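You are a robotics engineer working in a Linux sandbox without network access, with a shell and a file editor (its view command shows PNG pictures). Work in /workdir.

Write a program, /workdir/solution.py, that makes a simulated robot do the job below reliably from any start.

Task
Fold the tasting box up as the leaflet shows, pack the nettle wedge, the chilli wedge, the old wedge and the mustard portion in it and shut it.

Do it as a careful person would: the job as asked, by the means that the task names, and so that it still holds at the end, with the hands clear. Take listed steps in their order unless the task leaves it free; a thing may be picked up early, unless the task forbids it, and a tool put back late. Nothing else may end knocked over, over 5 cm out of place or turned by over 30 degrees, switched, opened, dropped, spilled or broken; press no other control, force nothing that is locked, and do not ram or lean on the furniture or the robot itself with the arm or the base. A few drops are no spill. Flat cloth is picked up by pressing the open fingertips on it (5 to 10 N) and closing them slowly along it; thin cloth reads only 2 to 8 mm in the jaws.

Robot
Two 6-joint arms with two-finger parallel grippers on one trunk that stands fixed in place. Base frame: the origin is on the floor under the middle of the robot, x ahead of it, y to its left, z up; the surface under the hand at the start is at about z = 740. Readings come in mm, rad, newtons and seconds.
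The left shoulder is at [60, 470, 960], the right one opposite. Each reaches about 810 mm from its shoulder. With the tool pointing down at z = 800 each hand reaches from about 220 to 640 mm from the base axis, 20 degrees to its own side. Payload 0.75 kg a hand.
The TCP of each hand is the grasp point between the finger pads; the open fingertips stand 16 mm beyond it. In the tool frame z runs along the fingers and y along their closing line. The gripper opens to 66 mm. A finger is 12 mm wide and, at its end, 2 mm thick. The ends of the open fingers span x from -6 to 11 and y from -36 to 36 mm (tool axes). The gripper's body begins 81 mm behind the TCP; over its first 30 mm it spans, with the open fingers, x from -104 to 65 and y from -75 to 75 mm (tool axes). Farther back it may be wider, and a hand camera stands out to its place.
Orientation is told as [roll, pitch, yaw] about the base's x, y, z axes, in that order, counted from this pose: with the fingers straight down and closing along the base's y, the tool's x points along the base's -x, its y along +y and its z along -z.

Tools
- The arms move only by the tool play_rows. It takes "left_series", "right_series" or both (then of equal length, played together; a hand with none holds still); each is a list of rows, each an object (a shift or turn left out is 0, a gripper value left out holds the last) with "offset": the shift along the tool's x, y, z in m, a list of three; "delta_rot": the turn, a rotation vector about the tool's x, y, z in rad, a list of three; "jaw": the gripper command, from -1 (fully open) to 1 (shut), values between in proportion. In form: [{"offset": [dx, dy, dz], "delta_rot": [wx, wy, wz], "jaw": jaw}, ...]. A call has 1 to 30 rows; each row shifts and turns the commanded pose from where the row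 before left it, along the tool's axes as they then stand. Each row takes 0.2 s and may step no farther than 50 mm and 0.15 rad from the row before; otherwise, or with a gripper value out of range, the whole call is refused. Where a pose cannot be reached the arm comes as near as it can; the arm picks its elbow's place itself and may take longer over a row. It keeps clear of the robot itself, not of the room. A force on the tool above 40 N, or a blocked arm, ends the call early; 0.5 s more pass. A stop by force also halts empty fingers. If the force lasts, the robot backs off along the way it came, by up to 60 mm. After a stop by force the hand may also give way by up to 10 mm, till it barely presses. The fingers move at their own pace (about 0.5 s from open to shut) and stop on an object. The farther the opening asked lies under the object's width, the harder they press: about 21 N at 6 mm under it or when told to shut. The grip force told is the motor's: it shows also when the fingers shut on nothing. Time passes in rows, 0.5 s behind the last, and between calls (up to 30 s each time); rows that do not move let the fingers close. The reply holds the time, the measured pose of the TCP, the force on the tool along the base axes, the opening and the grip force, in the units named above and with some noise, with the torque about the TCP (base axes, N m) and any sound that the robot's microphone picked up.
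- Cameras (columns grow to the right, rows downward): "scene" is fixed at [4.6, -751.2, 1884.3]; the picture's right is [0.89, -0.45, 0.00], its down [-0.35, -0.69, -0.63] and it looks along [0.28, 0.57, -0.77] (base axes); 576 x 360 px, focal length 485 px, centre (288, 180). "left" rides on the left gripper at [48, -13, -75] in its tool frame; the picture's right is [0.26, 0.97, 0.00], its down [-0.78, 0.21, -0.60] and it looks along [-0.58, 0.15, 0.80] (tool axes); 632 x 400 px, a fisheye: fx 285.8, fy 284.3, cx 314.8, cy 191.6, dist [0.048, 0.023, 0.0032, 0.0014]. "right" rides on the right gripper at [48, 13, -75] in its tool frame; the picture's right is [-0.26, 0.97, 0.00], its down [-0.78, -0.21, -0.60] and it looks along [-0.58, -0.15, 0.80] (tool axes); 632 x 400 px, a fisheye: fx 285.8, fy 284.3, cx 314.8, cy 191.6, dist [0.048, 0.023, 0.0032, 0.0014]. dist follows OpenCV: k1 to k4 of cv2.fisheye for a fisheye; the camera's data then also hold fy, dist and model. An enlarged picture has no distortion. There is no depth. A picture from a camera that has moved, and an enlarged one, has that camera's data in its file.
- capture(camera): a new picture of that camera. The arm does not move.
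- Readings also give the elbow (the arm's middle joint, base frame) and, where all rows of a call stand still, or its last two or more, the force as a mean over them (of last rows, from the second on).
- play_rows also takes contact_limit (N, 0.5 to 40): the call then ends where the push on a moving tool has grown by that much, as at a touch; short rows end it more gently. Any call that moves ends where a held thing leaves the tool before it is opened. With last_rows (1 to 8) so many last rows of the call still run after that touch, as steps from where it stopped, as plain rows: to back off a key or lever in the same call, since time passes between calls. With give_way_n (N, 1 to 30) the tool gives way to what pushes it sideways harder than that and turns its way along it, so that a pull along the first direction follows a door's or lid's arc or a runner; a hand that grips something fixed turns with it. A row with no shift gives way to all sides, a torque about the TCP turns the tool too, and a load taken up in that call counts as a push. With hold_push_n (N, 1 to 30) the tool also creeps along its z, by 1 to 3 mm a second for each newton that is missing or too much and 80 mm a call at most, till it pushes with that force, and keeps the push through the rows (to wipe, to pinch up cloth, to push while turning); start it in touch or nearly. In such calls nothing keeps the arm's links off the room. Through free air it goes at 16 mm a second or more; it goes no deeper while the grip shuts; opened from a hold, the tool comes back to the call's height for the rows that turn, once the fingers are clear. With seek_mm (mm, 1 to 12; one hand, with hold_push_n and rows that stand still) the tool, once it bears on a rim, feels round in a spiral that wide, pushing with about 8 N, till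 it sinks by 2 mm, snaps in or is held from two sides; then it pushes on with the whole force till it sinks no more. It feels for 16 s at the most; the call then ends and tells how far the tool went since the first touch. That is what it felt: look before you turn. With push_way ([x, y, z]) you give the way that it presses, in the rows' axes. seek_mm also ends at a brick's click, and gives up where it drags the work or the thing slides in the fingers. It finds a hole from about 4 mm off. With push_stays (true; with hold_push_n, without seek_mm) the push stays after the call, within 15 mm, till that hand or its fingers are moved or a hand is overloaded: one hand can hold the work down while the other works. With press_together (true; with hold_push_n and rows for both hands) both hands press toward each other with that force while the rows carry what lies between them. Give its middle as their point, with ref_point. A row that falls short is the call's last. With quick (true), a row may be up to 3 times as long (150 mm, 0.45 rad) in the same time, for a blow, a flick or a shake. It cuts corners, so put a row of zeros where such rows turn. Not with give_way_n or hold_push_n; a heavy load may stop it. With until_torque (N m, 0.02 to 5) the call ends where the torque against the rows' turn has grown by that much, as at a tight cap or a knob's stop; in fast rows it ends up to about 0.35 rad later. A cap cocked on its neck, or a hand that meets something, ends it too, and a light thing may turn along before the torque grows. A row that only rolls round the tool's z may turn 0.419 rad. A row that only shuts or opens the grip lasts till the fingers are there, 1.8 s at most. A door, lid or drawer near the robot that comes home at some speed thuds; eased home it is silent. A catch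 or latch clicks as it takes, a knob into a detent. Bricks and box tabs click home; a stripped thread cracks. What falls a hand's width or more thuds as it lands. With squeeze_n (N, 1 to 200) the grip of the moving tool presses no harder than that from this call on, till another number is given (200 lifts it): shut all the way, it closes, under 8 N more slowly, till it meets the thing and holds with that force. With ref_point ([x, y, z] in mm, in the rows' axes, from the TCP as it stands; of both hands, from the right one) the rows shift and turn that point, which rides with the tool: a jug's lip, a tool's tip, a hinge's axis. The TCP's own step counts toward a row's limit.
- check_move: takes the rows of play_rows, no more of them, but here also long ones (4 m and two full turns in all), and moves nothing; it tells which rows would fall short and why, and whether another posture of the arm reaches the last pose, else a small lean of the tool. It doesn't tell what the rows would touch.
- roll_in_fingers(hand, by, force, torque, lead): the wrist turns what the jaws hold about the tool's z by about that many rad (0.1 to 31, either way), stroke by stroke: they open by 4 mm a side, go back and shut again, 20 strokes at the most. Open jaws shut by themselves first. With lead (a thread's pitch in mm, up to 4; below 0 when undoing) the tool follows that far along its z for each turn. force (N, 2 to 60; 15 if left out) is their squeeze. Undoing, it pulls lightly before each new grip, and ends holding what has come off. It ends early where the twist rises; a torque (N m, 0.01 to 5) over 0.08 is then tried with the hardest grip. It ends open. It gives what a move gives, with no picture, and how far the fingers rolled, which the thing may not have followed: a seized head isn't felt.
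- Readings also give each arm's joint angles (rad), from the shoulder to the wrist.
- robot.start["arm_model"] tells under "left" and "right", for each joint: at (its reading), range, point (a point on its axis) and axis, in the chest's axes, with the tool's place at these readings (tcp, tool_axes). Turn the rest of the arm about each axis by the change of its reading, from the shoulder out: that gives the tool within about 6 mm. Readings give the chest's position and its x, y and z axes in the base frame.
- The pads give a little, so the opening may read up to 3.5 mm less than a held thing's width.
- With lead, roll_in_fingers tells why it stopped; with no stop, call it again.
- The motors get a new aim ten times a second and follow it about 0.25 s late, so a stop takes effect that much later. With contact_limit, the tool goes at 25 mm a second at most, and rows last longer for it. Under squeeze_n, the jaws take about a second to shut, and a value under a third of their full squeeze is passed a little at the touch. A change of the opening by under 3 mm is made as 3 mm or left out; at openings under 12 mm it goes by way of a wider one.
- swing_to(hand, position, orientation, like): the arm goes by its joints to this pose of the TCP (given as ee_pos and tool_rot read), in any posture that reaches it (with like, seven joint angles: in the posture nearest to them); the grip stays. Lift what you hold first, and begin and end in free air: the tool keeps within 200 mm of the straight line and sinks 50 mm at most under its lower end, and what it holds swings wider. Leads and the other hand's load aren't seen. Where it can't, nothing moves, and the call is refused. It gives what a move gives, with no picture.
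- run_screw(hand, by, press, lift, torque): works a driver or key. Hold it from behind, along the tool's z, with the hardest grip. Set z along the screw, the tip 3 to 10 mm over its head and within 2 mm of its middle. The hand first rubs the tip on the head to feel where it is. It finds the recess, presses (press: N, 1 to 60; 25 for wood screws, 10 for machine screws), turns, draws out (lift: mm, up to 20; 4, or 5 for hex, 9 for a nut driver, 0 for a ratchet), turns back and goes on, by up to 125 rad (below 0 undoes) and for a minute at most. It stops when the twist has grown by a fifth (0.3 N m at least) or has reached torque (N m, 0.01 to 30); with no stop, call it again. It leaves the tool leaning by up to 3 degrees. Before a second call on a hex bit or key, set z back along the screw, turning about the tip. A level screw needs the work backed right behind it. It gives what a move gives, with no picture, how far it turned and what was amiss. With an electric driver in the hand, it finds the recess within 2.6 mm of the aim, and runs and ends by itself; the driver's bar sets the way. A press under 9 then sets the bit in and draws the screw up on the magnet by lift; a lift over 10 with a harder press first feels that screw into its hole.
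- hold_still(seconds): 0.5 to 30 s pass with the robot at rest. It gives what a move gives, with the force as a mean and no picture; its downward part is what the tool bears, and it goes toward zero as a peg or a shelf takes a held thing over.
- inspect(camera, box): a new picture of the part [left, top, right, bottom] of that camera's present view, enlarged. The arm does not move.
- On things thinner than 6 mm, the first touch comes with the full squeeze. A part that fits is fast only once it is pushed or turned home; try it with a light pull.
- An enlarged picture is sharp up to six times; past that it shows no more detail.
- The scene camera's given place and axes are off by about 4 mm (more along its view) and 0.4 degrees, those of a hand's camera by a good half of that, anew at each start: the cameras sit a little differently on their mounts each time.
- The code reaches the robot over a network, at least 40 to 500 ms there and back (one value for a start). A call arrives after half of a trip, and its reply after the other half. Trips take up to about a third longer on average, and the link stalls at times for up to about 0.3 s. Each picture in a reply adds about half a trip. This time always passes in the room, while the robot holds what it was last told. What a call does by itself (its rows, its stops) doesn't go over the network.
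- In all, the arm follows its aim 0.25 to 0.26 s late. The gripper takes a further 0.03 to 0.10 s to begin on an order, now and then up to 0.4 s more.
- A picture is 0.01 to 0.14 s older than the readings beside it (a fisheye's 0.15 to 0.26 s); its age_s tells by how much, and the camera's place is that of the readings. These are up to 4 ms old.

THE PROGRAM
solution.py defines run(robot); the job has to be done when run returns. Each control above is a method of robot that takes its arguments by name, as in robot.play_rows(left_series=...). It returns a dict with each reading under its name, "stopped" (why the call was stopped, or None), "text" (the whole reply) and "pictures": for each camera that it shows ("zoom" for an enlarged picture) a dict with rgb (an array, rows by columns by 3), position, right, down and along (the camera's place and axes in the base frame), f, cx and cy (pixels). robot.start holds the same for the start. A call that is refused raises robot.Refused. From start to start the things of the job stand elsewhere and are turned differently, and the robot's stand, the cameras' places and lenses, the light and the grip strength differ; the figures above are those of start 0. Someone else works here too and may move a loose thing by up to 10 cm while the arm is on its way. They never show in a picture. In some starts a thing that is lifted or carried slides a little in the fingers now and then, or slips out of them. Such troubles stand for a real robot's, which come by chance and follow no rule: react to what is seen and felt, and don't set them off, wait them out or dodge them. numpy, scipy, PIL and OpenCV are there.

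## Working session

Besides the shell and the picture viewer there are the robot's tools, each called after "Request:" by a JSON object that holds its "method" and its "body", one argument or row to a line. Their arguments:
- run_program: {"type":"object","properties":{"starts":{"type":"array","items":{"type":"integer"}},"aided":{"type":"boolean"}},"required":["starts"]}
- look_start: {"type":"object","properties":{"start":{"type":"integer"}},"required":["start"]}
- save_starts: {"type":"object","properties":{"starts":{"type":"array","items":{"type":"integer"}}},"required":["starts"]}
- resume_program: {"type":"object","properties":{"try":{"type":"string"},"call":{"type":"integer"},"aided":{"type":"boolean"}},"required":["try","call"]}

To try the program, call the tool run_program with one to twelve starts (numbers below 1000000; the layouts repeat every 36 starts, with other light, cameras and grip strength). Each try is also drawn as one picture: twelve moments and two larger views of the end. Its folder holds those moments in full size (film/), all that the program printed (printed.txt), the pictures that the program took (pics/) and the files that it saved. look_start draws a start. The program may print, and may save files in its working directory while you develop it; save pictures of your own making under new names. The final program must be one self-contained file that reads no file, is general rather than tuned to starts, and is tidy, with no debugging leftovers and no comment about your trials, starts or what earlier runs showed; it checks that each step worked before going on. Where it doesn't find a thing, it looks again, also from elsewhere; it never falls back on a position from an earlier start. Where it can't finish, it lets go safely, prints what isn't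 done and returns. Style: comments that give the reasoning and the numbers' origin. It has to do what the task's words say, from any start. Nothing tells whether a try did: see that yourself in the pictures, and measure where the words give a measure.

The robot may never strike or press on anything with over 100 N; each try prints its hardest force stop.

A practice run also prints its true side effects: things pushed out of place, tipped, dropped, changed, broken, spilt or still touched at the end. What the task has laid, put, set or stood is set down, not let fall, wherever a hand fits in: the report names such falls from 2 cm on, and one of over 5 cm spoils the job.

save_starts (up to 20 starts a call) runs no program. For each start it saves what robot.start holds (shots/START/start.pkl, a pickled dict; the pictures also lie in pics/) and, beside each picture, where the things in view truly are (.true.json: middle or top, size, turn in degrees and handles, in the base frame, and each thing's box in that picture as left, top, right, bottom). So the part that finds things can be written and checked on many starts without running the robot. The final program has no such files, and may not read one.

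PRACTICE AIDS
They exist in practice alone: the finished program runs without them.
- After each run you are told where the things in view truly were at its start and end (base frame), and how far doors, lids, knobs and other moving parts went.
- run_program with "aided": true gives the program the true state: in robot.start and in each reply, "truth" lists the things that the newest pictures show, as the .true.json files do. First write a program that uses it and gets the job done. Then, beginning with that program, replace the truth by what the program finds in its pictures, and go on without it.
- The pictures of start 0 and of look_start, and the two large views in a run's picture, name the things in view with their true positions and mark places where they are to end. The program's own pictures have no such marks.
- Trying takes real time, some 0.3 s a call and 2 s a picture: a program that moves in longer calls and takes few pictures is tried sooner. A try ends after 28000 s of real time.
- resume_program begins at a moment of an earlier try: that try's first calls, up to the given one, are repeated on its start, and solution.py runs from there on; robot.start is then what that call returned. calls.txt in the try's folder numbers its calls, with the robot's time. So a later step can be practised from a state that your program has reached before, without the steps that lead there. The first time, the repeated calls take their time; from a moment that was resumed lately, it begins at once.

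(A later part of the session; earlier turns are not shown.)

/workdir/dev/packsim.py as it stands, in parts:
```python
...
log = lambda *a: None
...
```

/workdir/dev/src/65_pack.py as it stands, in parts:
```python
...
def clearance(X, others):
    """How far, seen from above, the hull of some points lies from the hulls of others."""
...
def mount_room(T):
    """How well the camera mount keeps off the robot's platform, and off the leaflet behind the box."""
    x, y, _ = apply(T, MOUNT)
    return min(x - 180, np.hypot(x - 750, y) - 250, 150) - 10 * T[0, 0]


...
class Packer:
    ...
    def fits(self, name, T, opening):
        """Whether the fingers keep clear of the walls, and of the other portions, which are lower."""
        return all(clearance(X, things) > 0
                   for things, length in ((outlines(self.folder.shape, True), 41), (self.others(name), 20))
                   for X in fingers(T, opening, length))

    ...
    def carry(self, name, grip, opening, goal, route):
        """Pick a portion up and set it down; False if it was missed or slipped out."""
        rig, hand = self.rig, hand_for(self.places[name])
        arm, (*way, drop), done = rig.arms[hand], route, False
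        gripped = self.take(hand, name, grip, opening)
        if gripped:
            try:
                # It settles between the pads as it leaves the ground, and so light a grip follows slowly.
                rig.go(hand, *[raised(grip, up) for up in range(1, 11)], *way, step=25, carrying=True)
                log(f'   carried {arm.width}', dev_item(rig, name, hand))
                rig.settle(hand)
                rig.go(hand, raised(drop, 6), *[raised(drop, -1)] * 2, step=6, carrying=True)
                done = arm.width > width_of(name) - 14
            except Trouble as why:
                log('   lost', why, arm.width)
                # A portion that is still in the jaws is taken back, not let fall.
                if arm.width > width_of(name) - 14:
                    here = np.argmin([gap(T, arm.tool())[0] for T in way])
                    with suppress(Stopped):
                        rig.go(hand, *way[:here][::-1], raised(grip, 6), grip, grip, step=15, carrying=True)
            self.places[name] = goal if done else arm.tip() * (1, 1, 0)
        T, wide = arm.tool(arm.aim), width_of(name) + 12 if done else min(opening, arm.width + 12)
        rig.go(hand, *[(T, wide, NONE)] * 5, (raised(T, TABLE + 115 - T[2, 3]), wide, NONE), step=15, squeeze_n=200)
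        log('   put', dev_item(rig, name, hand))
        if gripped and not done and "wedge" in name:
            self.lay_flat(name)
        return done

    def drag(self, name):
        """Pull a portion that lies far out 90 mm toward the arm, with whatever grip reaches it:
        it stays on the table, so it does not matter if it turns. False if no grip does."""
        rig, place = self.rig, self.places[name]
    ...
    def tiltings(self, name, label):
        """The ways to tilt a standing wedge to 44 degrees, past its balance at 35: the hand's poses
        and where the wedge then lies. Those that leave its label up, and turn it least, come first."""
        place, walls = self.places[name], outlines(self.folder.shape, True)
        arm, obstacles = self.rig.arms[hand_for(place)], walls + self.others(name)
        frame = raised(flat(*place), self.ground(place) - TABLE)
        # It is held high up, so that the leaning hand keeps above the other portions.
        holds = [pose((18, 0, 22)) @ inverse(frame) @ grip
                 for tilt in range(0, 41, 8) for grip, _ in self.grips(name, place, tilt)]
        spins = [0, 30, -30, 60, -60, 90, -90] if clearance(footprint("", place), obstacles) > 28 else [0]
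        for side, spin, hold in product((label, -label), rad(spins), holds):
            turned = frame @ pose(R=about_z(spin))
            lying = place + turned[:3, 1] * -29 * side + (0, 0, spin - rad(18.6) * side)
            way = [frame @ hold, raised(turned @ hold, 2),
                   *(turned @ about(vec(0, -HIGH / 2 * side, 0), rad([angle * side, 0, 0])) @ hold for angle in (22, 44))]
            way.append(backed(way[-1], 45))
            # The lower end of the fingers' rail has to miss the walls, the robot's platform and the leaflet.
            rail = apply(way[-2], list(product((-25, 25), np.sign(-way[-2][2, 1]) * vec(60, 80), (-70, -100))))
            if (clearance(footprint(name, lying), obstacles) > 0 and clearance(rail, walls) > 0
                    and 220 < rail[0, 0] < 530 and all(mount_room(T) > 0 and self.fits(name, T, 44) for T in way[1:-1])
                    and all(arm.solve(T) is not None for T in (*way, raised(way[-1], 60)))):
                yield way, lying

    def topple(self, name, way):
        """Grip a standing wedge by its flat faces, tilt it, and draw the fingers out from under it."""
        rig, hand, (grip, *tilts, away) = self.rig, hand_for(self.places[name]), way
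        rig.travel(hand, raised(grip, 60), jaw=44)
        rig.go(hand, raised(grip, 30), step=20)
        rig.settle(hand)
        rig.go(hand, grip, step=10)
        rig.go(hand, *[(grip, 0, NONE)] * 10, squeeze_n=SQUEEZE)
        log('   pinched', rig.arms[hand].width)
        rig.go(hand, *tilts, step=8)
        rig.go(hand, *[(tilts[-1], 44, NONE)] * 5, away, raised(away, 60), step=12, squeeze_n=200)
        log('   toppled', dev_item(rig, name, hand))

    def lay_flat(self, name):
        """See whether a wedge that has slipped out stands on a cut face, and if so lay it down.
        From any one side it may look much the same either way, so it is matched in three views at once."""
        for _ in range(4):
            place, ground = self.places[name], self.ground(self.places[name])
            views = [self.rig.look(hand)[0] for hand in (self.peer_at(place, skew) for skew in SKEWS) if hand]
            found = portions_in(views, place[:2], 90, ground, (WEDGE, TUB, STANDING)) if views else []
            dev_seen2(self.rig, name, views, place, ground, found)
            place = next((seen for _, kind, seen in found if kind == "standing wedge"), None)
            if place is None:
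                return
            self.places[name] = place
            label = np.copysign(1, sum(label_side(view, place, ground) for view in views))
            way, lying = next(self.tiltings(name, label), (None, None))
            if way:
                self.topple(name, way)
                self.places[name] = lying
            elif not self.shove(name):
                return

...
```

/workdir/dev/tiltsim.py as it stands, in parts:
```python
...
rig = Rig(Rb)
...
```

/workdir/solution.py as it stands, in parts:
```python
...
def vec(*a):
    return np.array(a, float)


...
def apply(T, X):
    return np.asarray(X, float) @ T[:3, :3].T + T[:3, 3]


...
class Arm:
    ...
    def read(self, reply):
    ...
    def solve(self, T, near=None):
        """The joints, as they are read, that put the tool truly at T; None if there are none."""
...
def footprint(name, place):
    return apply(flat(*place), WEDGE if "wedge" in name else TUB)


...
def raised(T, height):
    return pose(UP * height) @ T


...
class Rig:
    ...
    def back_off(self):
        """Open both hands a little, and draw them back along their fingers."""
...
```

```bash
cd /workdir; python3 - <<'E'
p='dev/src/65_pack.py'; s=open(p).read()
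a=s.index("            # The lower end of the fingers' rail"); b=s.index('    def topple(self')
s=s[:a]+'''            joints = [arm.solve(T) for T in (raised(way[0], 60), *way, raised(way[-1], 60))]
            # A joint that jumps by over 2 rad would have to pass through its stop.
            if any(q is None for q in joints) or np.abs(np.diff(joints, axis=0)).max() > 2:
                continue
            # The lower end of the fingers' rail has to miss the walls, the robot's platform and the leaflet.
            rail = apply(way[-2], list(product((-25, 25), np.sign(-way[-2][2, 1]) * vec(60, 80), (-70, -100))))
            if (clearance(footprint(name, lying), obstacles) > 0 and clearance(rail, walls) > 0
                    and 220 < rail[0, 0] < 530 and all(mount_room(T) > 0 and self.fits(name, T, 44) for T in way[1:-1])):
                yield way, lying

'''+s[b:]
s=s.replace('''            place = next((seen for _, kind, seen in found if kind == "standing wedge"), None)
            if place is None:
                return
            self.places[name] = place
''','''            found = [(kind, seen) for score, kind, seen in found if score > 0.45 and kind in (name, "standing wedge")]
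            if not found or found[0][0] == name:
                return
            place = self.places[name] = found[0][1]
''')
s=s.replace('''        if gripped and not done and "wedge" in name:
            self.lay_flat(name)
''','''        if gripped and not done and "wedge" in name:
            try:
                self.lay_flat(name)
            except Trouble as why:
                log('   not laid flat', why)
                rig.back_off()
''')
open(p,'w').write(s)
E
python3 dev/tiltsim.py; python3 dev/packsim.py 0 6; python3 dev/final.py; diff dev/old/final_116.py solution.py | grep '^[>]' | cut -c3- | sed -n 1,200p
```

```text
right table U0 U0 U0 U0 U0 U0 U0 U0 U30 U0 U0 U30 U0 U0 U0 U0 0.1s
left table U30 U30 U60 U90 U30 U30 U30 d0 U60 U0 U0 U60 U30 d30 U30 U30 0.1s
far side U0 d60 U0 - - U90 d0 U60 U60 U0 U90 U30 U30 - U0 - 0.1s
lid U0 U60 U30 U0 U0 U30 U0 - U0 U0 U90 U0 U0 U60 U0 U0 0.1s
gap - - - U0 - - - - - d0 - - U0 U0 U0 - 0.1s
tray0 U30 U0 U0 - U30 d60 U0 U60 - U30 U90 d0 - d0 U0 d0 0.1s
tray2 U0 U0 - - - - - d0 U0 - - U0 - d0 - - 0.1s
1 ok cn cc slip[-20, -3, 116] SHOVEc cc slip[-26, 6, 132] SHOVEc SHOVEc bump cc co cm 1s
ok 6 of 6
undefined set()
unused defs set() unused names set() set()
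unused attrs set()
2239 lines; longest 123 []
# A wedge that has slipped out of the fingers may stand on a cut face, with its rind 50 mm high.
STANDING = WEDGE @ (turn(rad([90, 0, 0])) @ about_z(rad(18.6))).T + (0, HIGH / 2, APEX * np.sin(rad(18.6)))
    def scores(self, solid, yaw, rows, columns):
        """How well a solid fits with its middle in each of the given ranges of cells."""
        points, ways = silhouette(solid, yaw, eye, 2.5 * self.cell)
        cells = np.clip(np.round(points / self.cell).astype(int), -self.pad, self.pad)
        return sum(self.edges[way][rows[0] + i:rows[1] + i, columns[0] + j:columns[1] + j]
                   for (i, j), way in zip(cells, ways)) / len(ways)
def best_fit(plans, solid, yaws, rows, columns):
    """The best score and place of a solid in a tile of some plans of the same area."""
    scores = np.array([np.mean([plan.scores(solid, yaw, rows, columns) for plan in plans], 0) for yaw in yaws])
    k, i, j = np.unravel_index(scores.argmax(), scores.shape)
    return scores.max(), vec(plans[0].x[rows[0] + i], plans[0].y[columns[0] + j], yaws[k])


    if solid is STANDING:
        return "standing wedge"
def label_side(view, place, ground):
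    """A vote on which way along its y a standing wedge has its label; the more squarely a face is
    seen, the more it counts. The print makes the light vary by 20 to 40 %, the plain underside by 5 to 11."""
    frame = pose(UP * (ground - TABLE)) @ flat(*place)
    facing = unit(apply(inverse(frame), view.T[:3, 3]))[1]
    spots = [(x, np.sign(facing) * HIGH / 2, z + x / 3) for x in range(-6, 17, 2) for z in range(10, 25, 2)]
    contrast = np.std(np.nan_to_num(view.sample(view.light, view.project(apply(frame, spots)))))
    return facing ** 3 * np.sign(contrast - 0.15)


def portions_in(views, centre, span, ground=TABLE, solids=(WEDGE, TUB)):
    """The portions that some views show within `span` mm of a place, as (score, name, place), the surest first.
    plans, found = [Plan(view, centre, span, 2.5, ground) for view in views], []
    rough = [(*best_fit(plans, solid, [0] if solid is TUB else rad(np.arange(0, 360, 8)), *tile), solid)
             for tile in plans[0].tiles(50) for solid in solids]
        plans = [Plan(view, place[:2], 6, 1.0, ground) for view in views]
        turns = np.zeros(1) if solid is TUB else rad(np.arange(-9, 10, 1.5))
        fine, place = best_fit(plans, solid, place[2] + turns, *plans[0].tiles(50)[0])
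            found.append(((score + fine) / 2, kind_of(views[0], solid, place, ground), place))
SKEWS = (0, 40, -40)     # the sides from which a portion is looked at (degrees)
            found += portions_in([view], (500, 0), (300, 650))
            found += portions_in([view], apply(self.folder.shape.frame, -120 * V)[:2], (130, 250), TABLE + CARD)
        found = portions_in([view], place[:2], span, self.ground(place))
    def peer_at(self, place, skew):
        """Bring a hand's camera close to a place, from `skew` degrees aside; gives the hand, or None."""
        hand = hand_for(place)
        arm, point = self.rig.arms[hand], vec(*place[:2], TABLE + 110)
        out = about_z(rad(skew)) @ unit((point - arm.shoulder) * (1, 1, 0))
        R = about_z(np.arctan2(out[1], out[0])) @ hand_axes((-12, 0))
        # Turned aside, the hand keeps farther back, so that no finger gets nearer to the leaflet.
        poses = (tip_at(point - back * out, R) for back in range(85 if skew else 50, 200, 10))
        T = next((T for T in poses if arm.solve(T) is not None), None)
        if T is None:
            return None
        self.rig.make_way(hand)
        self.rig.travel(hand, T, jaw=66)
        return hand

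        for skew in SKEWS:
            hand = self.peer_at(place, skew)
            score, seen = self.glance(hand, name, place, 125) if hand else (0, None)
            # The nettle wedge is nearly as green as the table, so less will do if it stays in one place.
            least = 0.37 if score and name == "nettle wedge" and same_place(name, seen, place) else 0.45
            if score > least and np.linalg.norm((seen - place)[:2]) < 40:
        gripped = self.take(hand, name, grip, opening)
        if gripped:
        if gripped and not done and "wedge" in name:
            try:
                self.lay_flat(name)
            except Trouble:
                rig.back_off()

    def tiltings(self, name, label):
        """The ways to tilt a standing wedge to 44 degrees, past its balance at 35: the hand's poses
        and where the wedge then lies. Those that leave its label up, and turn it least, come first."""
        place, walls = self.places[name], outlines(self.folder.shape, True)
        arm, obstacles = self.rig.arms[hand_for(place)], walls + self.others(name)
        frame = raised(flat(*place), self.ground(place) - TABLE)
        # It is held high up, so that the leaning hand keeps above the other portions.
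        holds = [pose((18, 0, 22)) @ inverse(frame) @ grip
                 for tilt in range(0, 41, 8) for grip, _ in self.grips(name, place, tilt)]
        spins = [0, 30, -30, 60, -60, 90, -90] if clearance(footprint("", place), obstacles) > 28 else [0]
        for side, spin, hold in product((label, -label), rad(spins), holds):
            turned = frame @ pose(R=about_z(spin))
            lying = place + turned[:3, 1] * -29 * side + (0, 0, spin - rad(18.6) * side)
            way = [frame @ hold, raised(turned @ hold, 2),
                   *(turned @ about(vec(0, -HIGH / 2 * side, 0), rad([angle * side, 0, 0])) @ hold for angle in (22, 44))]
            way.append(backed(way[-1], 45))
            joints = [arm.solve(T) for T in (raised(way[0], 60), *way, raised(way[-1], 60))]
            # A joint that jumps by over 2 rad would have to pass through its stop.
            if any(q is None for q in joints) or np.abs(np.diff(joints, axis=0)).max() > 2:
                continue
            # The lower end of the fingers' rail has to miss the walls, the robot's platform and the leaflet.
            rail = apply(way[-2], list(product((-25, 25), np.sign(-way[-2][2, 1]) * vec(60, 80), (-70, -100))))
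            if (clearance(footprint(name, lying), obstacles) > 0 and clearance(rail, walls) > 0
                    and 220 < rail[0, 0] < 530 and all(mount_room(T) > 0 and self.fits(name, T, 44) for T in way[1:-1])):
                yield way, lying

    def topple(self, name, way):
        """Grip a standing wedge by its flat faces, tilt it, and draw the fingers out from under it."""
        rig, hand, (grip, *tilts, away) = self.rig, hand_for(self.places[name]), way
        rig.travel(hand, raised(grip, 60), jaw=44)
        rig.go(hand, raised(grip, 30), step=20)
        rig.settle(hand)
        rig.go(hand, grip, step=10)
        rig.go(hand, *[(grip, 0, NONE)] * 10, squeeze_n=SQUEEZE)
        rig.go(hand, *tilts, step=8)
        rig.go(hand, *[(tilts[-1], 44, NONE)] * 5, away, raised(away, 60), step=12, squeeze_n=200)

    def lay_flat(self, name):
        """See whether a wedge that has slipped out stands on a cut face, and if so lay it down.
        From any one side it may look much the same either way, so it is matched in three views at once."""
        for _ in range(4):
            place, ground = self.places[name], self.ground(self.places[name])
            views = [self.rig.look(hand)[0] for hand in (self.peer_at(place, skew) for skew in SKEWS) if hand]
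            found = portions_in(views, place[:2], 90, ground, (WEDGE, TUB, STANDING)) if views else []
            found = [(kind, seen) for score, kind, seen in found if score > 0.45 and kind in (name, "standing wedge")]
            if not found or found[0][0] == name:
                return
            place = self.places[name] = found[0][1]
            label = np.copysign(1, sum(label_side(view, place, ground) for view in views))
            way, lying = next(self.tiltings(name, label), (None, None))
            if way:
                self.topple(name, way)
                self.places[name] = lying
            elif not self.shove(name):
                return
```

```bash
cd /workdir; cp solution.py dev/old/final_122.py; cp -r dev/src dev/old/src_122
```

```text
(no output)
```

Request:
{"method": "run_program", "body": {
  "starts": [124,133,134,135,136,137,138,139,140,141,142,143]
}}

```text
start 124: the program ran to its end; ended at 2141 s after 1048 calls; force stops 0; side effects: none; picture: runs/122_start124/film.png
truly, at the start (base frame, mm): tasting box middle [460.0, 68.0, 741.0], turned 171.0 degrees; nettle wedge middle [553.0, 407.0, 752.0], turned 50.0 degrees; tasting box inside top [460.0, 66.0, 743.0], turned 171.0 degrees; chilli wedge middle [323.0, 317.0, 752.0], turned -81.0 degrees; old wedge middle [634.0, -352.0, 752.0], turned 119.0 degrees; mustard portion middle [409.0, -389.0, 752.0], turned -67.0 degrees; tasting box right front ear middle [362.0, 207.0, 741.0], turned to -0.0 degrees (shut 90.0, open 0.0); tasting box right side middle [343.0, 86.0, 741.0], turned to 0.0 degrees (shut 90.0, open 0.0); tasting box right back ear middle [325.0, -35.0, 741.0], turned to 0.0 degrees (shut 90.0, open 0.0); tasting box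 right lid wing middle [316.0, -158.0, 741.0], turned to 0.0 degrees (shut 90.0, open 0.0); tasting box front wall middle [479.0, 190.0, 741.0], turned to -0.0 degrees (shut 90.0, open 0.0); tasting box back wall middle [441.0, -54.0, 741.0], turned to -0.0 degrees (shut 90.0, open 0.0); tasting box wall top middle [483.0, 219.0, 741.0], turned to -0.0 degrees (shut 90.0, open 0.0); tasting box lid middle [424.0, -171.0, 741.0], turned to 0.0 degrees (shut 90.0, open 0.0); tasting box inner wall middle [488.0, 248.0, 741.0], turned to -0.0 degrees (shut 90.0, open 0.0); tasting box lid flap middle [407.0, -283.0, 741.0], turned to 0.0 degrees (shut 90.0, open 0.0)
truly, at the end (base frame, mm): tasting box middle [394.0, 10.0, 741.0], turned -179.0 degrees; tasting box inside top [394.0, 8.0, 743.0], turned -179.0 degrees; old wedge middle [429.0, -26.0, 755.0], turned -42.0 degrees; mustard portion middle [354.0, -32.0, 755.0], turned -60.0 degrees; tasting box wall top middle [391.0, 103.0, 795.0], turned to 87.6 degrees (shut 90.0, open 0.0); tasting box front wall middle [391.0, 106.0, 768.0], turned to 89.5 degrees (shut 90.0, open 0.0); tasting box inner wall middle [392.0, 99.0, 769.0], turned to 91.6 degrees (shut 90.0, open 0.0); tasting box lid flap middle [392.0, 95.0, 773.0], turned to 88.1 degrees (shut 90.0, open 0.0); tasting box right back ear middle [333.0, -85.0, 768.0], turned to 90.6 degrees (shut 90.0, open 0.0); tasting box back wall middle [396.0, -88.0, 768.0], turned to 88.0 degrees (shut 90.0, open 0.0); tasting box left back ear middle [458.0, -80.0, 768.0], turned to 93.4 degrees (shut 90.0, open 0.0); tasting box lid middle [394.0, 3.0, 795.0], turned to 91.7 degrees (shut 90.0, open 0.0); tasting box right lid wing middle [307.0, 5.0, 774.0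], turned to 92.5 degrees (shut 90.0, open 0.0); tasting box right side middle [302.0, 8.0, 768.0], turned to 89.5 degrees (shut 90.0, open 0.0)
truly, parts that move: tasting box right front ear turns from 90 (shut) to 0 (open) degrees: -0 at the start, -46.9 to 153.5 on the way, 89.6 at the end; tasting box right side turns from 90 (shut) to 0 (open) degrees: 0 at the start, 0 to 151.5 on the way, 89.5 at the end; tasting box right back ear turns from 90 (shut) to 0 (open) degrees: 0 at the start, -46.8 to 154.9 on the way, 90.6 at the end; tasting box right lid wing turns from 90 (shut) to 0 (open) degrees: 0 at the start, 0 to 154.9 on the way, 92.5 at the end; tasting box front wall turns from 90 (shut) to 0 (open) degrees: -0 at the start, -0 to 90.5 on the way, 89.5 at the end; tasting box back wall turns from 90 (shut) to 0 (open) degrees: -0 at the start, -0.5 to 90.6 on the way, 88 at the end; tasting box wall top turns from 90 (shut) to 0 (open) degrees: -0 at the start, -0.9 to 97.8 on the way, 87.6 at the end; tasting box lid turns from 90 (shut) to 0 (open) degrees: 0 at the start, -1.4 to 91.7 on the way, 91.7 at the end
The box is folded, packed and shut.

start 133: the program ran to its end; ended at 1882 s after 967 calls; force stops 0; side effects: none; picture: runs/122_start133/film.png
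truly, at the start (base frame, mm): tasting box middle [408.0, 78.0, 741.0], turned 151.0 degrees; nettle wedge middle [624.0, 346.0, 752.0], turned -57.0 degrees; tasting box inside top [408.0, 76.0, 743.0], turned 151.0 degrees; chilli wedge middle [331.0, 430.0, 752.0], turned 141.0 degrees; old wedge middle [455.0, -441.0, 752.0], turned 132.0 degrees; mustard portion middle [441.0, -308.0, 752.0], turned 134.0 degrees; tasting box lid middle [293.0, -134.0, 741.0], turned to -0.0 degrees (shut 90.0, open 0.0); tasting box back wall middle [349.0, -30.0, 741.0], turned to -0.0 degrees (shut 90.0, open 0.0); tasting box left lid wing middle [386.0, -189.0, 741.0], turned to 0.0 degrees (shut 90.0, open 0.0); tasting box left back ear middle [453.0, -86.0, 741.0], turned to 0.0 degrees (shut 90.0, open 0.0); tasting box right lid wing middle [196.0, -85.0, 741.0], turned to 0.0 degrees (shut 90.0, open 0.0); tasting box right back ear middle [246.0, 27.0, 741.0], turned to 0.0 degrees (shut 90.0, open 0.0); tasting box lid flap middle [238.0, -233.0, 741.0], turned to 0.0 degrees (shut 90.0, open 0.0); tasting box left side middle [512.0, 21.0, 741.0], turned to 0.0 degrees (shut 90.0, open 0.0); tasting box right side middle [305.0, 134.0, 741.0], turned to 0.0 degrees (shut 90.0, open 0.0); tasting box right front ear middle [364.0, 242.0, 741.0], turned to -0.0 degrees (shut 90.0, open 0.0)
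truly, at the end (base frame, mm): tasting box middle [394.0, 5.0, 741.0], turned -179.0 degrees; tasting box inside top [394.0, 3.0, 743.0], turned -179.0 degrees; tasting box wall top middle [392.0, 98.0, 795.0], turned to 87.7 degrees (shut 90.0, open 0.0); tasting box front wall middle [392.0, 102.0, 768.0], turned to 89.5 degrees (shut 90.0, open 0.0); tasting box right back ear middle [333.0, -90.0, 768.0], turned to 89.9 degrees (shut 90.0, open 0.0); tasting box inner wall middle [392.0, 94.0, 769.0], turned to 91.5 degrees (shut 90.0, open 0.0); tasting box back wall middle [395.0, -93.0, 768.0], turned to 88.3 degrees (shut 90.0, open 0.0); tasting box lid flap middle [392.0, 90.0, 770.0], turned to 87.3 degrees (shut 90.0, open 0.0); tasting box lid middle [394.0, -2.0, 793.0], turned to 92.6 degrees (shut 90.0, open 0.0); tasting box right lid wing middle [307.0, 0.0, 772.0], turned to 92.1 degrees (shut 90.0, open 0.0); tasting box right side middle [302.0, 3.0, 768.0], turned to 89.6 degrees (shut 90.0, open 0.0)
truly, parts that move: tasting box lid turns from 90 (shut) to 0 (open) degrees: -0 at the start, -1 to 93.4 on the way, 92.6 at the end; tasting box back wall turns from 90 (shut) to 0 (open) degrees: -0 at the start, -0.4 to 90.5 on the way, 88.3 at the end; tasting box left lid wing turns from 90 (shut) to 0 (open) degrees: 0 at the start, 0 to 160.6 on the way, 92.4 at the end; tasting box left back ear turns from 90 (shut) to 0 (open) degrees: 0 at the start, -48.8 to 163.7 on the way, 94.8 at the end; tasting box right lid wing turns from 90 (shut) to 0 (open) degrees: 0 at the start, 0 to 155.2 on the way, 92.1 at the end; tasting box right back ear turns from 90 (shut) to 0 (open) degrees: 0 at the start, -44.3 to 153.5 on the way, 89.9 at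 the end; tasting box lid flap turns from 90 (shut) to 0 (open) degrees: 0 at the start, 0 to 124.2 on the way, 87.3 at the end; tasting box left side turns from 90 (shut) to 0 (open) degrees: 0 at the start, 0 to 151.9 on the way, 89.9 at the end
The box is folded, packed and shut.

start 134: the program ran to its end; ended at 1725 s after 917 calls; force stops 0; side effects: none; picture: runs/122_start134/film.png
truly, at the start (base frame, mm): tasting box middle [459.0, 94.0, 741.0], turned 179.0 degrees; nettle wedge middle [409.0, 360.0, 752.0], turned 163.0 degrees; tasting box inside top [459.0, 92.0, 743.0], turned 179.0 degrees; chilli wedge middle [619.0, 442.0, 752.0], turned -132.0 degrees; old wedge middle [666.0, -355.0, 752.0], turned -15.0 degrees; mustard portion middle [378.0, -384.0, 752.0], turned -161.0 degrees; tasting box right lid wing middle [347.0, -150.0, 741.0], turned to 0.0 degrees (shut 90.0, open 0.0); tasting box right back ear middle [339.0, -27.0, 741.0], turned to 0.0 degrees (shut 90.0, open 0.0); tasting box lid middle [455.0, -148.0, 741.0], turned to 0.0 degrees (shut 90.0, open 0.0); tasting box back wall middle [457.0, -30.0, 741.0], turned to -0.0 degrees (shut 90.0, open 0.0); tasting box right front ear middle [343.0, 218.0, 741.0], turned to -0.0 degrees (shut 90.0, open 0.0); tasting box right side middle [341.0, 95.0, 741.0], turned to 0.0 degrees (shut 90.0, open 0.0); tasting box lid flap middle [454.0, -261.0, 741.0], turned to 0.0 degrees (shut 90.0, open 0.0); tasting box front wall middle [461.0, 217.0, 741.0], turned to -0.0 degrees (shut 90.0, open 0.0); tasting box wall top middle [462.0, 247.0, 741.0], turned to -0.0 degrees (shut 90.0, open 0.0); tasting box inner wall middle [462.0, 276.0, 741.0],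 turned to -0.0 degrees (shut 90.0, open 0.0)
truly, at the end (base frame, mm): tasting box middle [390.0, 9.0, 741.0], turned -179.0 degrees; tasting box inside top [390.0, 8.0, 743.0], turned -179.0 degrees; mustard portion middle [403.0, -30.0, 755.0], turned -161.0 degrees; tasting box wall top middle [388.0, 103.0, 795.0], turned to 88.3 degrees (shut 90.0, open 0.0); tasting box front wall middle [388.0, 106.0, 768.0], turned to 89.5 degrees (shut 90.0, open 0.0); tasting box inner wall middle [388.0, 99.0, 769.0], turned to 90.9 degrees (shut 90.0, open 0.0); tasting box right back ear middle [330.0, -84.0, 768.0], turned to 91.6 degrees (shut 90.0, open 0.0); tasting box lid flap middle [388.0, 95.0, 771.0], turned to 87.3 degrees (shut 90.0, open 0.0); tasting box back wall middle [393.0, -88.0, 768.0], turned to 88.0 degrees (shut 90.0, open 0.0); tasting box left back ear middle [455.0, -81.0, 768.0], turned to 92.8 degrees (shut 90.0, open 0.0); tasting box lid middle [391.0, 3.0, 794.0], turned to 92.6 degrees (shut 90.0, open 0.0)
truly, parts that move: tasting box right lid wing turns from 90 (shut) to 0 (open) degrees: 0 at the start, 0 to 156 on the way, 92 at the end; tasting box right back ear turns from 90 (shut) to 0 (open) degrees: 0 at the start, -52.5 to 156.1 on the way, 91.6 at the end; tasting box lid turns from 90 (shut) to 0 (open) degrees: 0 at the start, -1 to 92.6 on the way, 92.6 at the end; tasting box back wall turns from 90 (shut) to 0 (open) degrees: -0 at the start, -0.4 to 90.5 on the way, 88 at the end; tasting box right front ear turns from 90 (shut) to 0 (open) degrees: -0 at the start, -52.6 to 148.5 on the way, 89.6 at the end; tasting box right side turns from 90 (shut) to 0 (open) degrees: 0 at the start, 0 to 153.2 on the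 way, 90.1 at the end; tasting box lid flap turns from 90 (shut) to 0 (open) degrees: 0 at the start, 0 to 125.5 on the way, 87.3 at the end; tasting box front wall turns from 90 (shut) to 0 (open) degrees: -0 at the start, -0 to 90.5 on the way, 89.5 at the end
The box is folded, packed and shut.

start 135: the program ran to its end; ended at 1781 s after 925 calls; force stops 0; side effects: none; picture: runs/122_start135/film.png
truly, at the start (base frame, mm): tasting box middle [442.0, 58.0, 741.0], turned -172.0 degrees; nettle wedge middle [473.0, 410.0, 752.0], turned 52.0 degrees; tasting box inside top [443.0, 57.0, 743.0], turned -172.0 degrees; chilli wedge middle [343.0, 433.0, 752.0], turned -23.0 degrees; old wedge middle [393.0, -406.0, 752.0], turned -77.0 degrees; mustard portion middle [315.0, -362.0, 752.0], turned 91.0 degrees; tasting box wall top middle [421.0, 210.0, 741.0], turned to -0.0 degrees (shut 90.0, open 0.0); tasting box inner wall middle [417.0, 239.0, 741.0], turned to -0.0 degrees (shut 90.0, open 0.0); tasting box front wall middle [425.0, 180.0, 741.0], turned to -0.0 degrees (shut 90.0, open 0.0); tasting box left front ear middle [542.0, 196.0, 741.0], turned to -0.0 degrees (shut 90.0, open 0.0); tasting box right front ear middle [308.0, 163.0, 741.0], turned to -0.0 degrees (shut 90.0, open 0.0); tasting box right back ear middle [343.0, -80.0, 741.0], turned to 0.0 degrees (shut 90.0, open 0.0); tasting box left side middle [559.0, 75.0, 741.0], turned to 0.0 degrees (shut 90.0, open 0.0); tasting box right lid wing middle [370.0, -199.0, 741.0], turned to 0.0 degrees (shut 90.0, open 0.0); tasting box right side middle [325.0, 42.0, 741.0], turned to 0.0 degrees (shut 90.0, open 0.0); tasting box back wall middle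 [460.0, -64.0, 741.0], turned to -0.0 degrees (shut 90.0, open 0.0)
truly, at the end (base frame, mm): tasting box middle [390.0, 7.0, 741.0], turned -179.0 degrees; tasting box inside top [390.0, 5.0, 743.0], turned -179.0 degrees; old wedge middle [427.0, -27.0, 755.0], turned -44.0 degrees; mustard portion middle [348.0, -36.0, 755.0], turned 92.0 degrees; tasting box wall top middle [388.0, 101.0, 795.0], turned to 87.6 degrees (shut 90.0, open 0.0); tasting box front wall middle [388.0, 104.0, 768.0], turned to 89.5 degrees (shut 90.0, open 0.0); tasting box inner wall middle [388.0, 97.0, 769.0], turned to 91.7 degrees (shut 90.0, open 0.0); tasting box lid flap middle [388.0, 92.0, 769.0], turned to 86.7 degrees (shut 90.0, open 0.0); tasting box right back ear middle [330.0, -87.0, 768.0], turned to 91.9 degrees (shut 90.0, open 0.0); tasting box back wall middle [393.0, -90.0, 768.0], turned to 87.9 degrees (shut 90.0, open 0.0); tasting box left back ear middle [455.0, -83.0, 768.0], turned to 92.0 degrees (shut 90.0, open 0.0); tasting box lid middle [391.0, 0.0, 793.0], turned to 93.1 degrees (shut 90.0, open 0.0); tasting box right side middle [299.0, 5.0, 768.0], turned to 89.7 degrees (shut 90.0, open 0.0); tasting box right lid wing middle [305.0, 1.0, 772.0], turned to 93.2 degrees (shut 90.0, open 0.0)
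truly, parts that move: tasting box wall top turns from 90 (shut) to 0 (open) degrees: -0 at the start, -0.2 to 97.9 on the way, 87.6 at the end; tasting box inner wall turns from 90 (shut) to 0 (open) degrees: -0 at the start, -0.1 to 109.9 on the way, 91.7 at the end; tasting box front wall turns from 90 (shut) to 0 (open) degrees: -0 at the start, -0 to 90.5 on the way, 89.5 at the end; tasting box left front ear turns from 90 (shut) to 0 (open) degrees: -0 at the start, -48.2 to 157.3 on the way, 89.6 at the end; tasting box right front ear turns from 90 (shut) to 0 (open) degrees: -0 at the start, -49.3 to 151.4 on the way, 89.6 at the end; tasting box right back ear turns from 90 (shut) to 0 (open) degrees: 0 at the start, -49.2 to 156.6 on the way, 91.9 at the end; tasting box left side turns from 90 (shut) to 0 (open) degrees: 0 at the start, 0 to 151.4 on the way, 89.8 at the end; tasting box right lid wing turns from 90 (shut) to 0 (open) degrees: 0 at the start, 0 to 156.7 on the way, 93.2 at the end
The box is folded, packed and shut.

start 136: the program ran to its end; ended at 2424 s after 1043 calls; force stops 0; side effects: none; picture: runs/122_start136/film.png
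truly, at the start (base frame, mm): tasting box middle [442.0, 73.0, 741.0], turned 165.0 degrees; nettle wedge middle [547.0, 342.0, 752.0], turned -67.0 degrees; tasting box inside top [442.0, 71.0, 743.0], turned 165.0 degrees; chilli wedge middle [399.0, 474.0, 752.0], turned -75.0 degrees; old wedge middle [570.0, -259.0, 752.0], turned 139.0 degrees; mustard portion middle [597.0, -463.0, 752.0], turned 82.0 degrees; tasting box right front ear middle [361.0, 223.0, 741.0], turned to -0.0 degrees (shut 90.0, open 0.0); tasting box right lid wing middle [273.0, -134.0, 741.0], turned to 0.0 degrees (shut 90.0, open 0.0); tasting box lid middle [378.0, -160.0, 741.0], turned to 0.0 degrees (shut 90.0, open 0.0); tasting box right side middle [328.0, 104.0, 741.0], turned to 0.0 degrees (shut 90.0, open 0.0); tasting box front wall middle [475.0, 192.0, 741.0], turned to -0.0 degrees (shut 90.0, open 0.0); tasting box wall top middle [483.0, 221.0, 741.0], turned to -0.0 degrees (shut 90.0, open 0.0); tasting box inner wall middle [491.0, 249.0, 741.0], turned to -0.0 degrees (shut 90.0, open 0.0); tasting box back wall middle [409.0, -46.0, 741.0], turned to -0.0 degrees (shut 90.0, open 0.0); tasting box right back ear middle [296.0, -14.0, 741.0], turned to 0.0 degrees (shut 90.0, open 0.0); tasting box lid flap middle [347.0, -269.0, 741.0], turned to 0.0 degrees (shut 90.0, open 0.0)
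truly, at the end (base frame, mm): tasting box middle [393.0, 2.0, 741.0], turned -179.0 degrees; tasting box inside top [393.0, 0.0, 743.0], turned -179.0 degrees; tasting box wall top middle [392.0, 95.0, 795.0], turned to 87.7 degrees (shut 90.0, open 0.0); tasting box front wall middle [392.0, 99.0, 768.0], turned to 89.5 degrees (shut 90.0, open 0.0); tasting box inner wall middle [392.0, 91.0, 769.0], turned to 91.5 degrees (shut 90.0, open 0.0); tasting box lid flap middle [392.0, 87.0, 770.0], turned to 86.7 degrees (shut 90.0, open 0.0); tasting box right back ear middle [333.0, -93.0, 768.0], turned to 89.8 degrees (shut 90.0, open 0.0); tasting box back wall middle [395.0, -96.0, 768.0], turned to 87.7 degrees (shut 90.0, open 0.0); tasting box left back ear middle [457.0, -91.0, 768.0], turned to 89.6 degrees (shut 90.0, open 0.0); tasting box lid middle [394.0, -5.0, 793.0], turned to 93.1 degrees (shut 90.0, open 0.0); tasting box right side middle [302.0, 0.0, 768.0], turned to 89.5 degrees (shut 90.0, open 0.0); tasting box right lid wing middle [307.0, -4.0, 772.0], turned to 91.2 degrees (shut 90.0, open 0.0)
truly, parts that move: tasting box right front ear turns from 90 (shut) to 0 (open) degrees: -0 at the start, -43.9 to 154.7 on the way, 89.6 at the end; tasting box right lid wing turns from 90 (shut) to 0 (open) degrees: 0 at the start, 0 to 155.2 on the way, 91.2 at the end; tasting box lid turns from 90 (shut) to 0 (open) degrees: 0 at the start, -1.1 to 93.1 on the way, 93.1 at the end; tasting box right side turns from 90 (shut) to 0 (open) degrees: 0 at the start, 0 to 150.6 on the way, 89.5 at the end; tasting box front wall turns from 90 (shut) to 0 (open) degrees: -0 at the start, -0 to 90.5 on the way, 89.5 at the end; tasting box wall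 top turns from 90 (shut) to 0 (open) degrees: -0 at the start, -0.2 to 98.2 on the way, 87.7 at the end; tasting box inner wall turns from 90 (shut) to 0 (open) degrees: -0 at the start, -0.9 to 109.8 on the way, 91.5 at the end; tasting box back wall turns from 90 (shut) to 0 (open) degrees: -0 at the start, -0.3 to 90.6 on the way, 87.7 at the end
The box is folded, packed and shut.

start 137: the program ran to its end; ended at 1512 s after 680 calls; force stops 0; side effects: none; picture: runs/122_start137/film.png
truly, at the start (base frame, mm): tasting box middle [384.0, 142.0, 741.0], turned -169.0 degrees; nettle wedge middle [661.0, 315.0, 752.0], turned 61.0 degrees; tasting box inside top [384.0, 140.0, 743.0], turned -169.0 degrees; chilli wedge middle [322.0, 460.0, 752.0], turned -44.0 degrees; old wedge middle [563.0, -494.0, 752.0], turned 117.0 degrees; mustard portion middle [290.0, -351.0, 752.0], turned 29.0 degrees; tasting box front wall middle [359.0, 262.0, 741.0], turned to -0.0 degrees (shut 90.0, open 0.0); tasting box wall top middle [353.0, 292.0, 741.0], turned to -0.0 degrees (shut 90.0, open 0.0); tasting box right lid wing middle [327.0, -120.0, 741.0], turned to 0.0 degrees (shut 90.0, open 0.0); tasting box inner wall middle [347.0, 321.0, 741.0], turned to -0.0 degrees (shut 90.0, open 0.0); tasting box right front ear middle [244.0, 238.0, 741.0], turned to -0.0 degrees (shut 90.0, open 0.0); tasting box lid middle [432.0, -95.0, 741.0], turned to 0.0 degrees (shut 90.0, open 0.0); tasting box right side middle [268.0, 118.0, 741.0], turned to 0.0 degrees (shut 90.0, open 0.0); tasting box left front ear middle [475.0, 285.0, 741.0], turned to -0.0 degrees (shut 90.0, open 0.0); tasting box right back ear middle [293.0,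 -2.0, 741.0], turned to 0.0 degrees (shut 90.0, open 0.0); tasting box left side middle [500.0, 165.0, 741.0], turned to 0.0 degrees (shut 90.0, open 0.0)
truly, at the end (base frame, mm): tasting box middle [346.0, 210.0, 741.0], turned -180.0 degrees; nettle wedge middle [378.0, 241.0, 755.0], turned 45.0 degrees; tasting box inside top [346.0, 208.0, 743.0], turned -180.0 degrees; chilli wedge middle [311.0, 241.0, 755.0], turned 133.0 degrees; old wedge middle [381.0, 175.0, 755.0], turned -45.0 degrees; mustard portion middle [239.0, -422.0, 752.0], turned 28.0 degrees; tasting box wall top middle [346.0, 303.0, 795.0], turned to 86.7 degrees (shut 90.0, open 0.0); tasting box front wall middle [346.0, 307.0, 768.0], turned to 89.5 degrees (shut 90.0, open 0.0); tasting box inner wall middle [346.0, 300.0, 769.0], turned to 92.5 degrees (shut 90.0, open 0.0); tasting box right side middle [255.0, 210.0, 768.0], turned to 90.0 degrees (shut 90.0, open 0.0); tasting box left side middle [438.0, 210.0, 768.0], turned to 90.4 degrees (shut 90.0, open 0.0); tasting box lid flap middle [348.0, -145.0, 742.0], turned to 0.1 degrees (shut 90.0, open 0.0); tasting box right back ear middle [285.0, 118.0, 768.0], turned to 91.9 degrees (shut 90.0, open 0.0); tasting box left back ear middle [409.0, 119.0, 768.0], turned to 94.6 degrees (shut 90.0, open 0.0); tasting box back wall middle [347.0, 87.0, 741.0], turned to 0.0 degrees (shut 90.0, open 0.0); tasting box lid middle [347.0, -31.0, 741.0], turned to -0.0 degrees (shut 90.0, open 0.0)
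truly, parts that move: tasting box front wall turns from 90 (shut) to 0 (open) degrees: -0 at the start, -0 to 90.5 on the way, 89.5 at the end; tasting box wall top turns from 90 (shut) to 0 (open) degrees: -0 at the start, -0 to 98.2 on the way, 86.7 at the end; tasting box right lid wing turns from 90 (shut) to 0 (open) degrees: 0 at the start, 0 to 0 on the way, 0 at the end; tasting box inner wall turns from 90 (shut) to 0 (open) degrees: -0 at the start, -1.6 to 109.9 on the way, 92.5 at the end; tasting box right front ear turns from 90 (shut) to 0 (open) degrees: -0 at the start, -45.7 to 151.6 on the way, 89.6 at the end; tasting box lid turns from 90 (shut) to 0 (open) degrees: 0 at the start, -0.1 to 0.3 on the way, -0 at the end; tasting box right side turns from 90 (shut) to 0 (open) degrees: 0 at the start, 0 to 151.1 on the way, 90 at the end; tasting box left front ear turns from 90 (shut) to 0 (open) degrees: -0 at the start, -68.8 to 158.1 on the way, 89.6 at the end
Not done: pack the portions, fold the wings and the flap in, shut the lid (row 8 (row 8: the arm would meet the robot's body; short by 7.0 mm and 0.035 rad)).

start 138: the program ran to its end; ended at 2103 s after 926 calls; force stops 0; side effects: none; picture: runs/122_start138/film.png
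truly, at the start (base frame, mm): tasting box middle [405.0, -7.0, 741.0], turned -160.0 degrees; nettle wedge middle [514.0, 293.0, 752.0], turned 116.0 degrees; tasting box inside top [405.0, -9.0, 743.0], turned -160.0 degrees; chilli wedge middle [323.0, 368.0, 752.0], turned -86.0 degrees; old wedge middle [503.0, -454.0, 752.0], turned 125.0 degrees; mustard portion middle [337.0, -445.0, 752.0], turned 21.0 degrees; tasting box lid middle [488.0, -233.0, 741.0], turned to 0.0 degrees (shut 90.0, open 0.0); tasting box right lid wing middle [388.0, -274.0, 741.0], turned to 0.0 degrees (shut 90.0, open 0.0); tasting box back wall middle [447.0, -123.0, 741.0], turned to -0.0 degrees (shut 90.0, open 0.0); tasting box right back ear middle [336.0, -163.0, 741.0], turned to 0.0 degrees (shut 90.0, open 0.0); tasting box lid flap middle [528.0, -340.0, 741.0], turned to 0.0 degrees (shut 90.0, open 0.0); tasting box left lid wing middle [591.0, -199.0, 741.0], turned to 0.0 degrees (shut 90.0, open 0.0); tasting box left back ear middle [558.0, -81.0, 741.0], turned to 0.0 degrees (shut 90.0, open 0.0); tasting box wall top middle [352.0, 137.0, 741.0], turned to -0.0 degrees (shut 90.0, open 0.0); tasting box front wall middle [362.0, 109.0, 741.0], turned to -0.0 degrees (shut 90.0, open 0.0); tasting box inner wall middle [341.0, 164.0, 741.0], turned to -0.0 degrees (shut 90.0, open 0.0)
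truly, at the end (base frame, mm): tasting box middle [388.0, 9.0, 741.0], turned -179.0 degrees; tasting box inside top [388.0, 7.0, 743.0], turned -179.0 degrees; old wedge middle [350.0, -28.0, 755.0], turned -135.0 degrees; tasting box wall top middle [386.0, 102.0, 795.0], turned to 89.7 degrees (shut 90.0, open 0.0); tasting box front wall middle [386.0, 106.0, 768.0], turned to 89.5 degrees (shut 90.0, open 0.0); tasting box inner wall middle [386.0, 98.0, 768.0], turned to 89.6 degrees (shut 90.0, open 0.0); tasting box lid flap middle [386.0, 94.0, 767.0], turned to 86.0 degrees (shut 90.0, open 0.0); tasting box right back ear middle [328.0, -85.0, 768.0], turned to 90.9 degrees (shut 90.0, open 0.0); tasting box back wall middle [390.0, -89.0, 768.0], turned to 87.8 degrees (shut 90.0, open 0.0); tasting box left back ear middle [452.0, -83.0, 768.0], turned to 91.0 degrees (shut 90.0, open 0.0); tasting box lid middle [388.0, 2.0, 792.0], turned to 93.8 degrees (shut 90.0, open 0.0); tasting box right side middle [297.0, 7.0, 768.0], turned to 89.9 degrees (shut 90.0, open 0.0); ring weight middle [515.0, -732.0, 750.0], turned -90.0 degrees; tasting box right lid wing middle [302.0, 3.0, 771.0], turned to 92.1 degrees (shut 90.0, open 0.0)
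truly, parts that move: tasting box lid turns from 90 (shut) to 0 (open) degrees: 0 at the start, -1.2 to 94.2 on the way, 93.8 at the end; tasting box right lid wing turns from 90 (shut) to 0 (open) degrees: 0 at the start, 0 to 155.1 on the way, 92.1 at the end; tasting box back wall turns from 90 (shut) to 0 (open) degrees: -0 at the start, -0.6 to 90.6 on the way, 87.8 at the end; tasting box right back ear turns from 90 (shut) to 0 (open) degrees: 0 at the start, -43.2 to 154.9 on the way, 90.9 at the end; tasting box lid flap turns from 90 (shut) to 0 (open) degrees: 0 at the start, 0 to 123.3 on the way, 86 at the end; tasting box left lid wing turns from 90 (shut) to 0 (open) degrees: 0 at the start, 0 to 158.2 on the way, 90.9 at the end; tasting box left back ear turns from 90 (shut) to 0 (open) degrees: 0 at the start, -68.6 to 160.9 on the way, 91 at the end; tasting box wall top turns from 90 (shut) to 0 (open) degrees: -0 at the start, -0.6 to 98.1 on the way, 89.7 at the end
The box is folded, packed and shut.

start 139: the program ran to its end; ended at 2107 s after 969 calls; force stops 0; side effects: none; picture: runs/122_start139/film.png
truly, at the start (base frame, mm): tasting box middle [422.0, 140.0, 741.0], turned -178.0 degrees; nettle wedge middle [572.0, 450.0, 752.0], turned 12.0 degrees; tasting box inside top [422.0, 139.0, 743.0], turned -178.0 degrees; chilli wedge middle [445.0, 492.0, 752.0], turned -47.0 degrees; old wedge middle [317.0, -275.0, 752.0], turned -65.0 degrees; mustard portion middle [363.0, -468.0, 752.0], turned -114.0 degrees; tasting box right lid wing middle [324.0, -109.0, 741.0], turned to 0.0 degrees (shut 90.0, open 0.0); tasting box lid middle [431.0, -101.0, 741.0], turned to 0.0 degrees (shut 90.0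, open 0.0); tasting box right back ear middle [309.0, 13.0, 741.0], turned to 0.0 degrees (shut 90.0, open 0.0); tasting box back wall middle [427.0, 17.0, 741.0], turned to -0.0 degrees (shut 90.0, open 0.0); tasting box lid flap middle [436.0, -214.0, 741.0], turned to 0.0 degrees (shut 90.0, open 0.0); tasting box left lid wing middle [539.0, -100.0, 741.0], turned to 0.0 degrees (shut 90.0, open 0.0); tasting box right front ear middle [299.0, 258.0, 741.0], turned to -0.0 degrees (shut 90.0, open 0.0); tasting box front wall middle [417.0, 263.0, 741.0], turned to -0.0 degrees (shut 90.0, open 0.0); tasting box right side middle [304.0, 136.0, 741.0], turned to 0.0 degrees (shut 90.0, open 0.0); tasting box wall top middle [416.0, 293.0, 741.0], turned to -0.0 degrees (shut 90.0, open 0.0)
truly, at the end (base frame, mm): tasting box middle [397.0, 11.0, 741.0], turned -179.0 degrees; tasting box inside top [397.0, 9.0, 743.0], turned -179.0 degrees; tasting box wall top middle [395.0, 104.0, 795.0], turned to 85.5 degrees (shut 90.0, open 0.0); tasting box front wall middle [395.0, 108.0, 768.0], turned to 89.5 degrees (shut 90.0, open 0.0); tasting box inner wall middle [395.0, 101.0, 769.0], turned to 93.7 degrees (shut 90.0, open 0.0); tasting box lid flap middle [395.0, 96.0, 773.0], turned to 87.9 degrees (shut 90.0, open 0.0); tasting box right back ear middle [337.0, -83.0, 768.0], turned to 91.8 degrees (shut 90.0, open 0.0); tasting box back wall middle [400.0, -87.0, 768.0], turned to 88.0 degrees (shut 90.0, open 0.0); ring weight middle [515.0, -732.0, 750.0], turned -90.0 degrees; tasting box lid middle [398.0, 4.0, 795.0], turned to 91.9 degrees (shut 90.0, open 0.0); tasting box right lid wing middle [311.0, 6.0, 774.0], turned to 92.6 degrees (shut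 90.0, open 0.0); tasting box right side middle [306.0, 9.0, 768.0], turned to 89.6 degrees (shut 90.0, open 0.0)
truly, parts that move: tasting box right lid wing turns from 90 (shut) to 0 (open) degrees: 0 at the start, 0 to 155.4 on the way, 92.6 at the end; tasting box lid turns from 90 (shut) to 0 (open) degrees: 0 at the start, -1 to 91.9 on the way, 91.9 at the end; tasting box right back ear turns from 90 (shut) to 0 (open) degrees: 0 at the start, -48.2 to 155.8 on the way, 91.8 at the end; tasting box back wall turns from 90 (shut) to 0 (open) degrees: -0 at the start, -0.7 to 90.6 on the way, 88 at the end; tasting box lid flap turns from 90 (shut) to 0 (open) degrees: 0 at the start, 0 to 124.6 on the way, 87.9 at the end; tasting box left lid wing turns from 90 (shut) to 0 (open) degrees: 0 at the start, 0 to 158.5 on the way, 92.2 at the end; tasting box right front ear turns from 90 (shut) to 0 (open) degrees: -0 at the start, -48.3 to 150.9 on the way, 89.6 at the end; tasting box front wall turns from 90 (shut) to 0 (open) degrees: -0 at the start, -0 to 90.5 on the way, 89.5 at the end
The box is folded, packed and shut.

start 140: the program ran to its end; ended at 2274 s after 963 calls; force stops 0; side effects: none; picture: runs/122_start140/film.png
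truly, at the start (base frame, mm): tasting box middle [384.0, 145.0, 741.0], turned 162.0 degrees; nettle wedge middle [560.0, 416.0, 752.0], turned 114.0 degrees; tasting box inside top [383.0, 144.0, 743.0], turned 162.0 degrees; chilli wedge middle [331.0, 406.0, 752.0], turned 42.0 degrees; old wedge middle [394.0, -336.0, 752.0], turned -78.0 degrees; mustard portion middle [546.0, -282.0, 752.0], turned 40.0 degrees; tasting box inner wall middle [440.0, 319.0, 741.0], turned to -0.0 degrees (shut 90.0, open 0.0); tasting box wall top middle [431.0, 291.0, 741.0], turned to -0.0 degrees (shut 90.0, open 0.0); tasting box lid middle [309.0, -84.0, 741.0], turned to 0.0 degrees (shut 90.0, open 0.0); tasting box front wall middle [422.0, 263.0, 741.0], turned to -0.0 degrees (shut 90.0, open 0.0); tasting box left lid wing middle [411.0, -121.0, 741.0], turned to 0.0 degrees (shut 90.0, open 0.0); tasting box left front ear middle [534.0, 226.0, 741.0], turned to -0.0 degrees (shut 90.0, open 0.0); tasting box lid flap middle [275.0, -192.0, 741.0], turned to 0.0 degrees (shut 90.0, open 0.0); tasting box back wall middle [346.0, 28.0, 741.0], turned to -0.0 degrees (shut 90.0, open 0.0); tasting box right lid wing middle [206.0, -54.0, 741.0], turned to 0.0 degrees (shut 90.0, open 0.0); tasting box right front ear middle [309.0, 298.0, 741.0], turned to -0.0 degrees (shut 90.0, open 0.0)
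truly, at the end (base frame, mm): tasting box middle [398.0, 11.0, 741.0], turned -178.0 degrees; tasting box inside top [398.0, 9.0, 743.0], turned -178.0 degrees; tasting box wall top middle [396.0, 104.0, 795.0], turned to 90.4 degrees (shut 90.0, open 0.0); tasting box front wall middle [396.0, 107.0, 768.0], turned to 89.5 degrees (shut 90.0, open 0.0); tasting box lid flap middle [396.0, 96.0, 774.0], turned to 88.3 degrees (shut 90.0, open 0.0); tasting box right back ear middle [339.0, -83.0, 768.0], turned to 92.0 degrees (shut 90.0, open 0.0); tasting box back wall middle [401.0, -87.0, 768.0], turned to 88.0 degrees (shut 90.0, open 0.0); tasting box left back ear middle [463.0, -79.0, 768.0], turned to 93.3 degrees (shut 90.0, open 0.0); tasting box lid middle [399.0, 4.0, 795.0], turned to 91.4 degrees (shut 90.0, open 0.0); tasting box right lid wing middle [312.0, 5.0, 775.0], turned to 91.7 degrees (shut 90.0, open 0.0); tasting box right side middle [307.0, 8.0, 768.0], turned to 89.5 degrees (shut 90.0, open 0.0)
truly, parts that move: tasting box inner wall turns from 90 (shut) to 0 (open) degrees: -0 at the start, -0 to 99.8 on the way, 88.8 at the end; tasting box wall top turns from 90 (shut) to 0 (open) degrees: -0 at the start, -0 to 97.8 on the way, 90.4 at the end; tasting box lid turns from 90 (shut) to 0 (open) degrees: 0 at the start, -0.1 to 91.5 on the way, 91.4 at the end; tasting box front wall turns from 90 (shut) to 0 (open) degrees: -0 at the start, -0 to 90.5 on the way, 89.5 at the end; tasting box left lid wing turns from 90 (shut) to 0 (open) degrees: 0 at the start, 0 to 157.2 on the way, 92 at the end; tasting box left front ear turns from 90 (shut) to 0 (open) degrees: -0 at the start, -42.4 to 158.2 on the way, 89.6 at the end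; tasting box lid flap turns from 90 (shut) to 0 (open) degrees: 0 at the start, 0 to 122.8 on the way, 88.3 at the end; tasting box back wall turns from 90 (shut) to 0 (open) degrees: -0 at the start, -0.5 to 90.6 on the way, 88 at the end
The box is folded, packed and shut.

start 141: the program ran to its end; ended at 2029 s after 928 calls; force stops 1, the hardest at 43 N; side effects: none; picture: runs/122_start141/film.png
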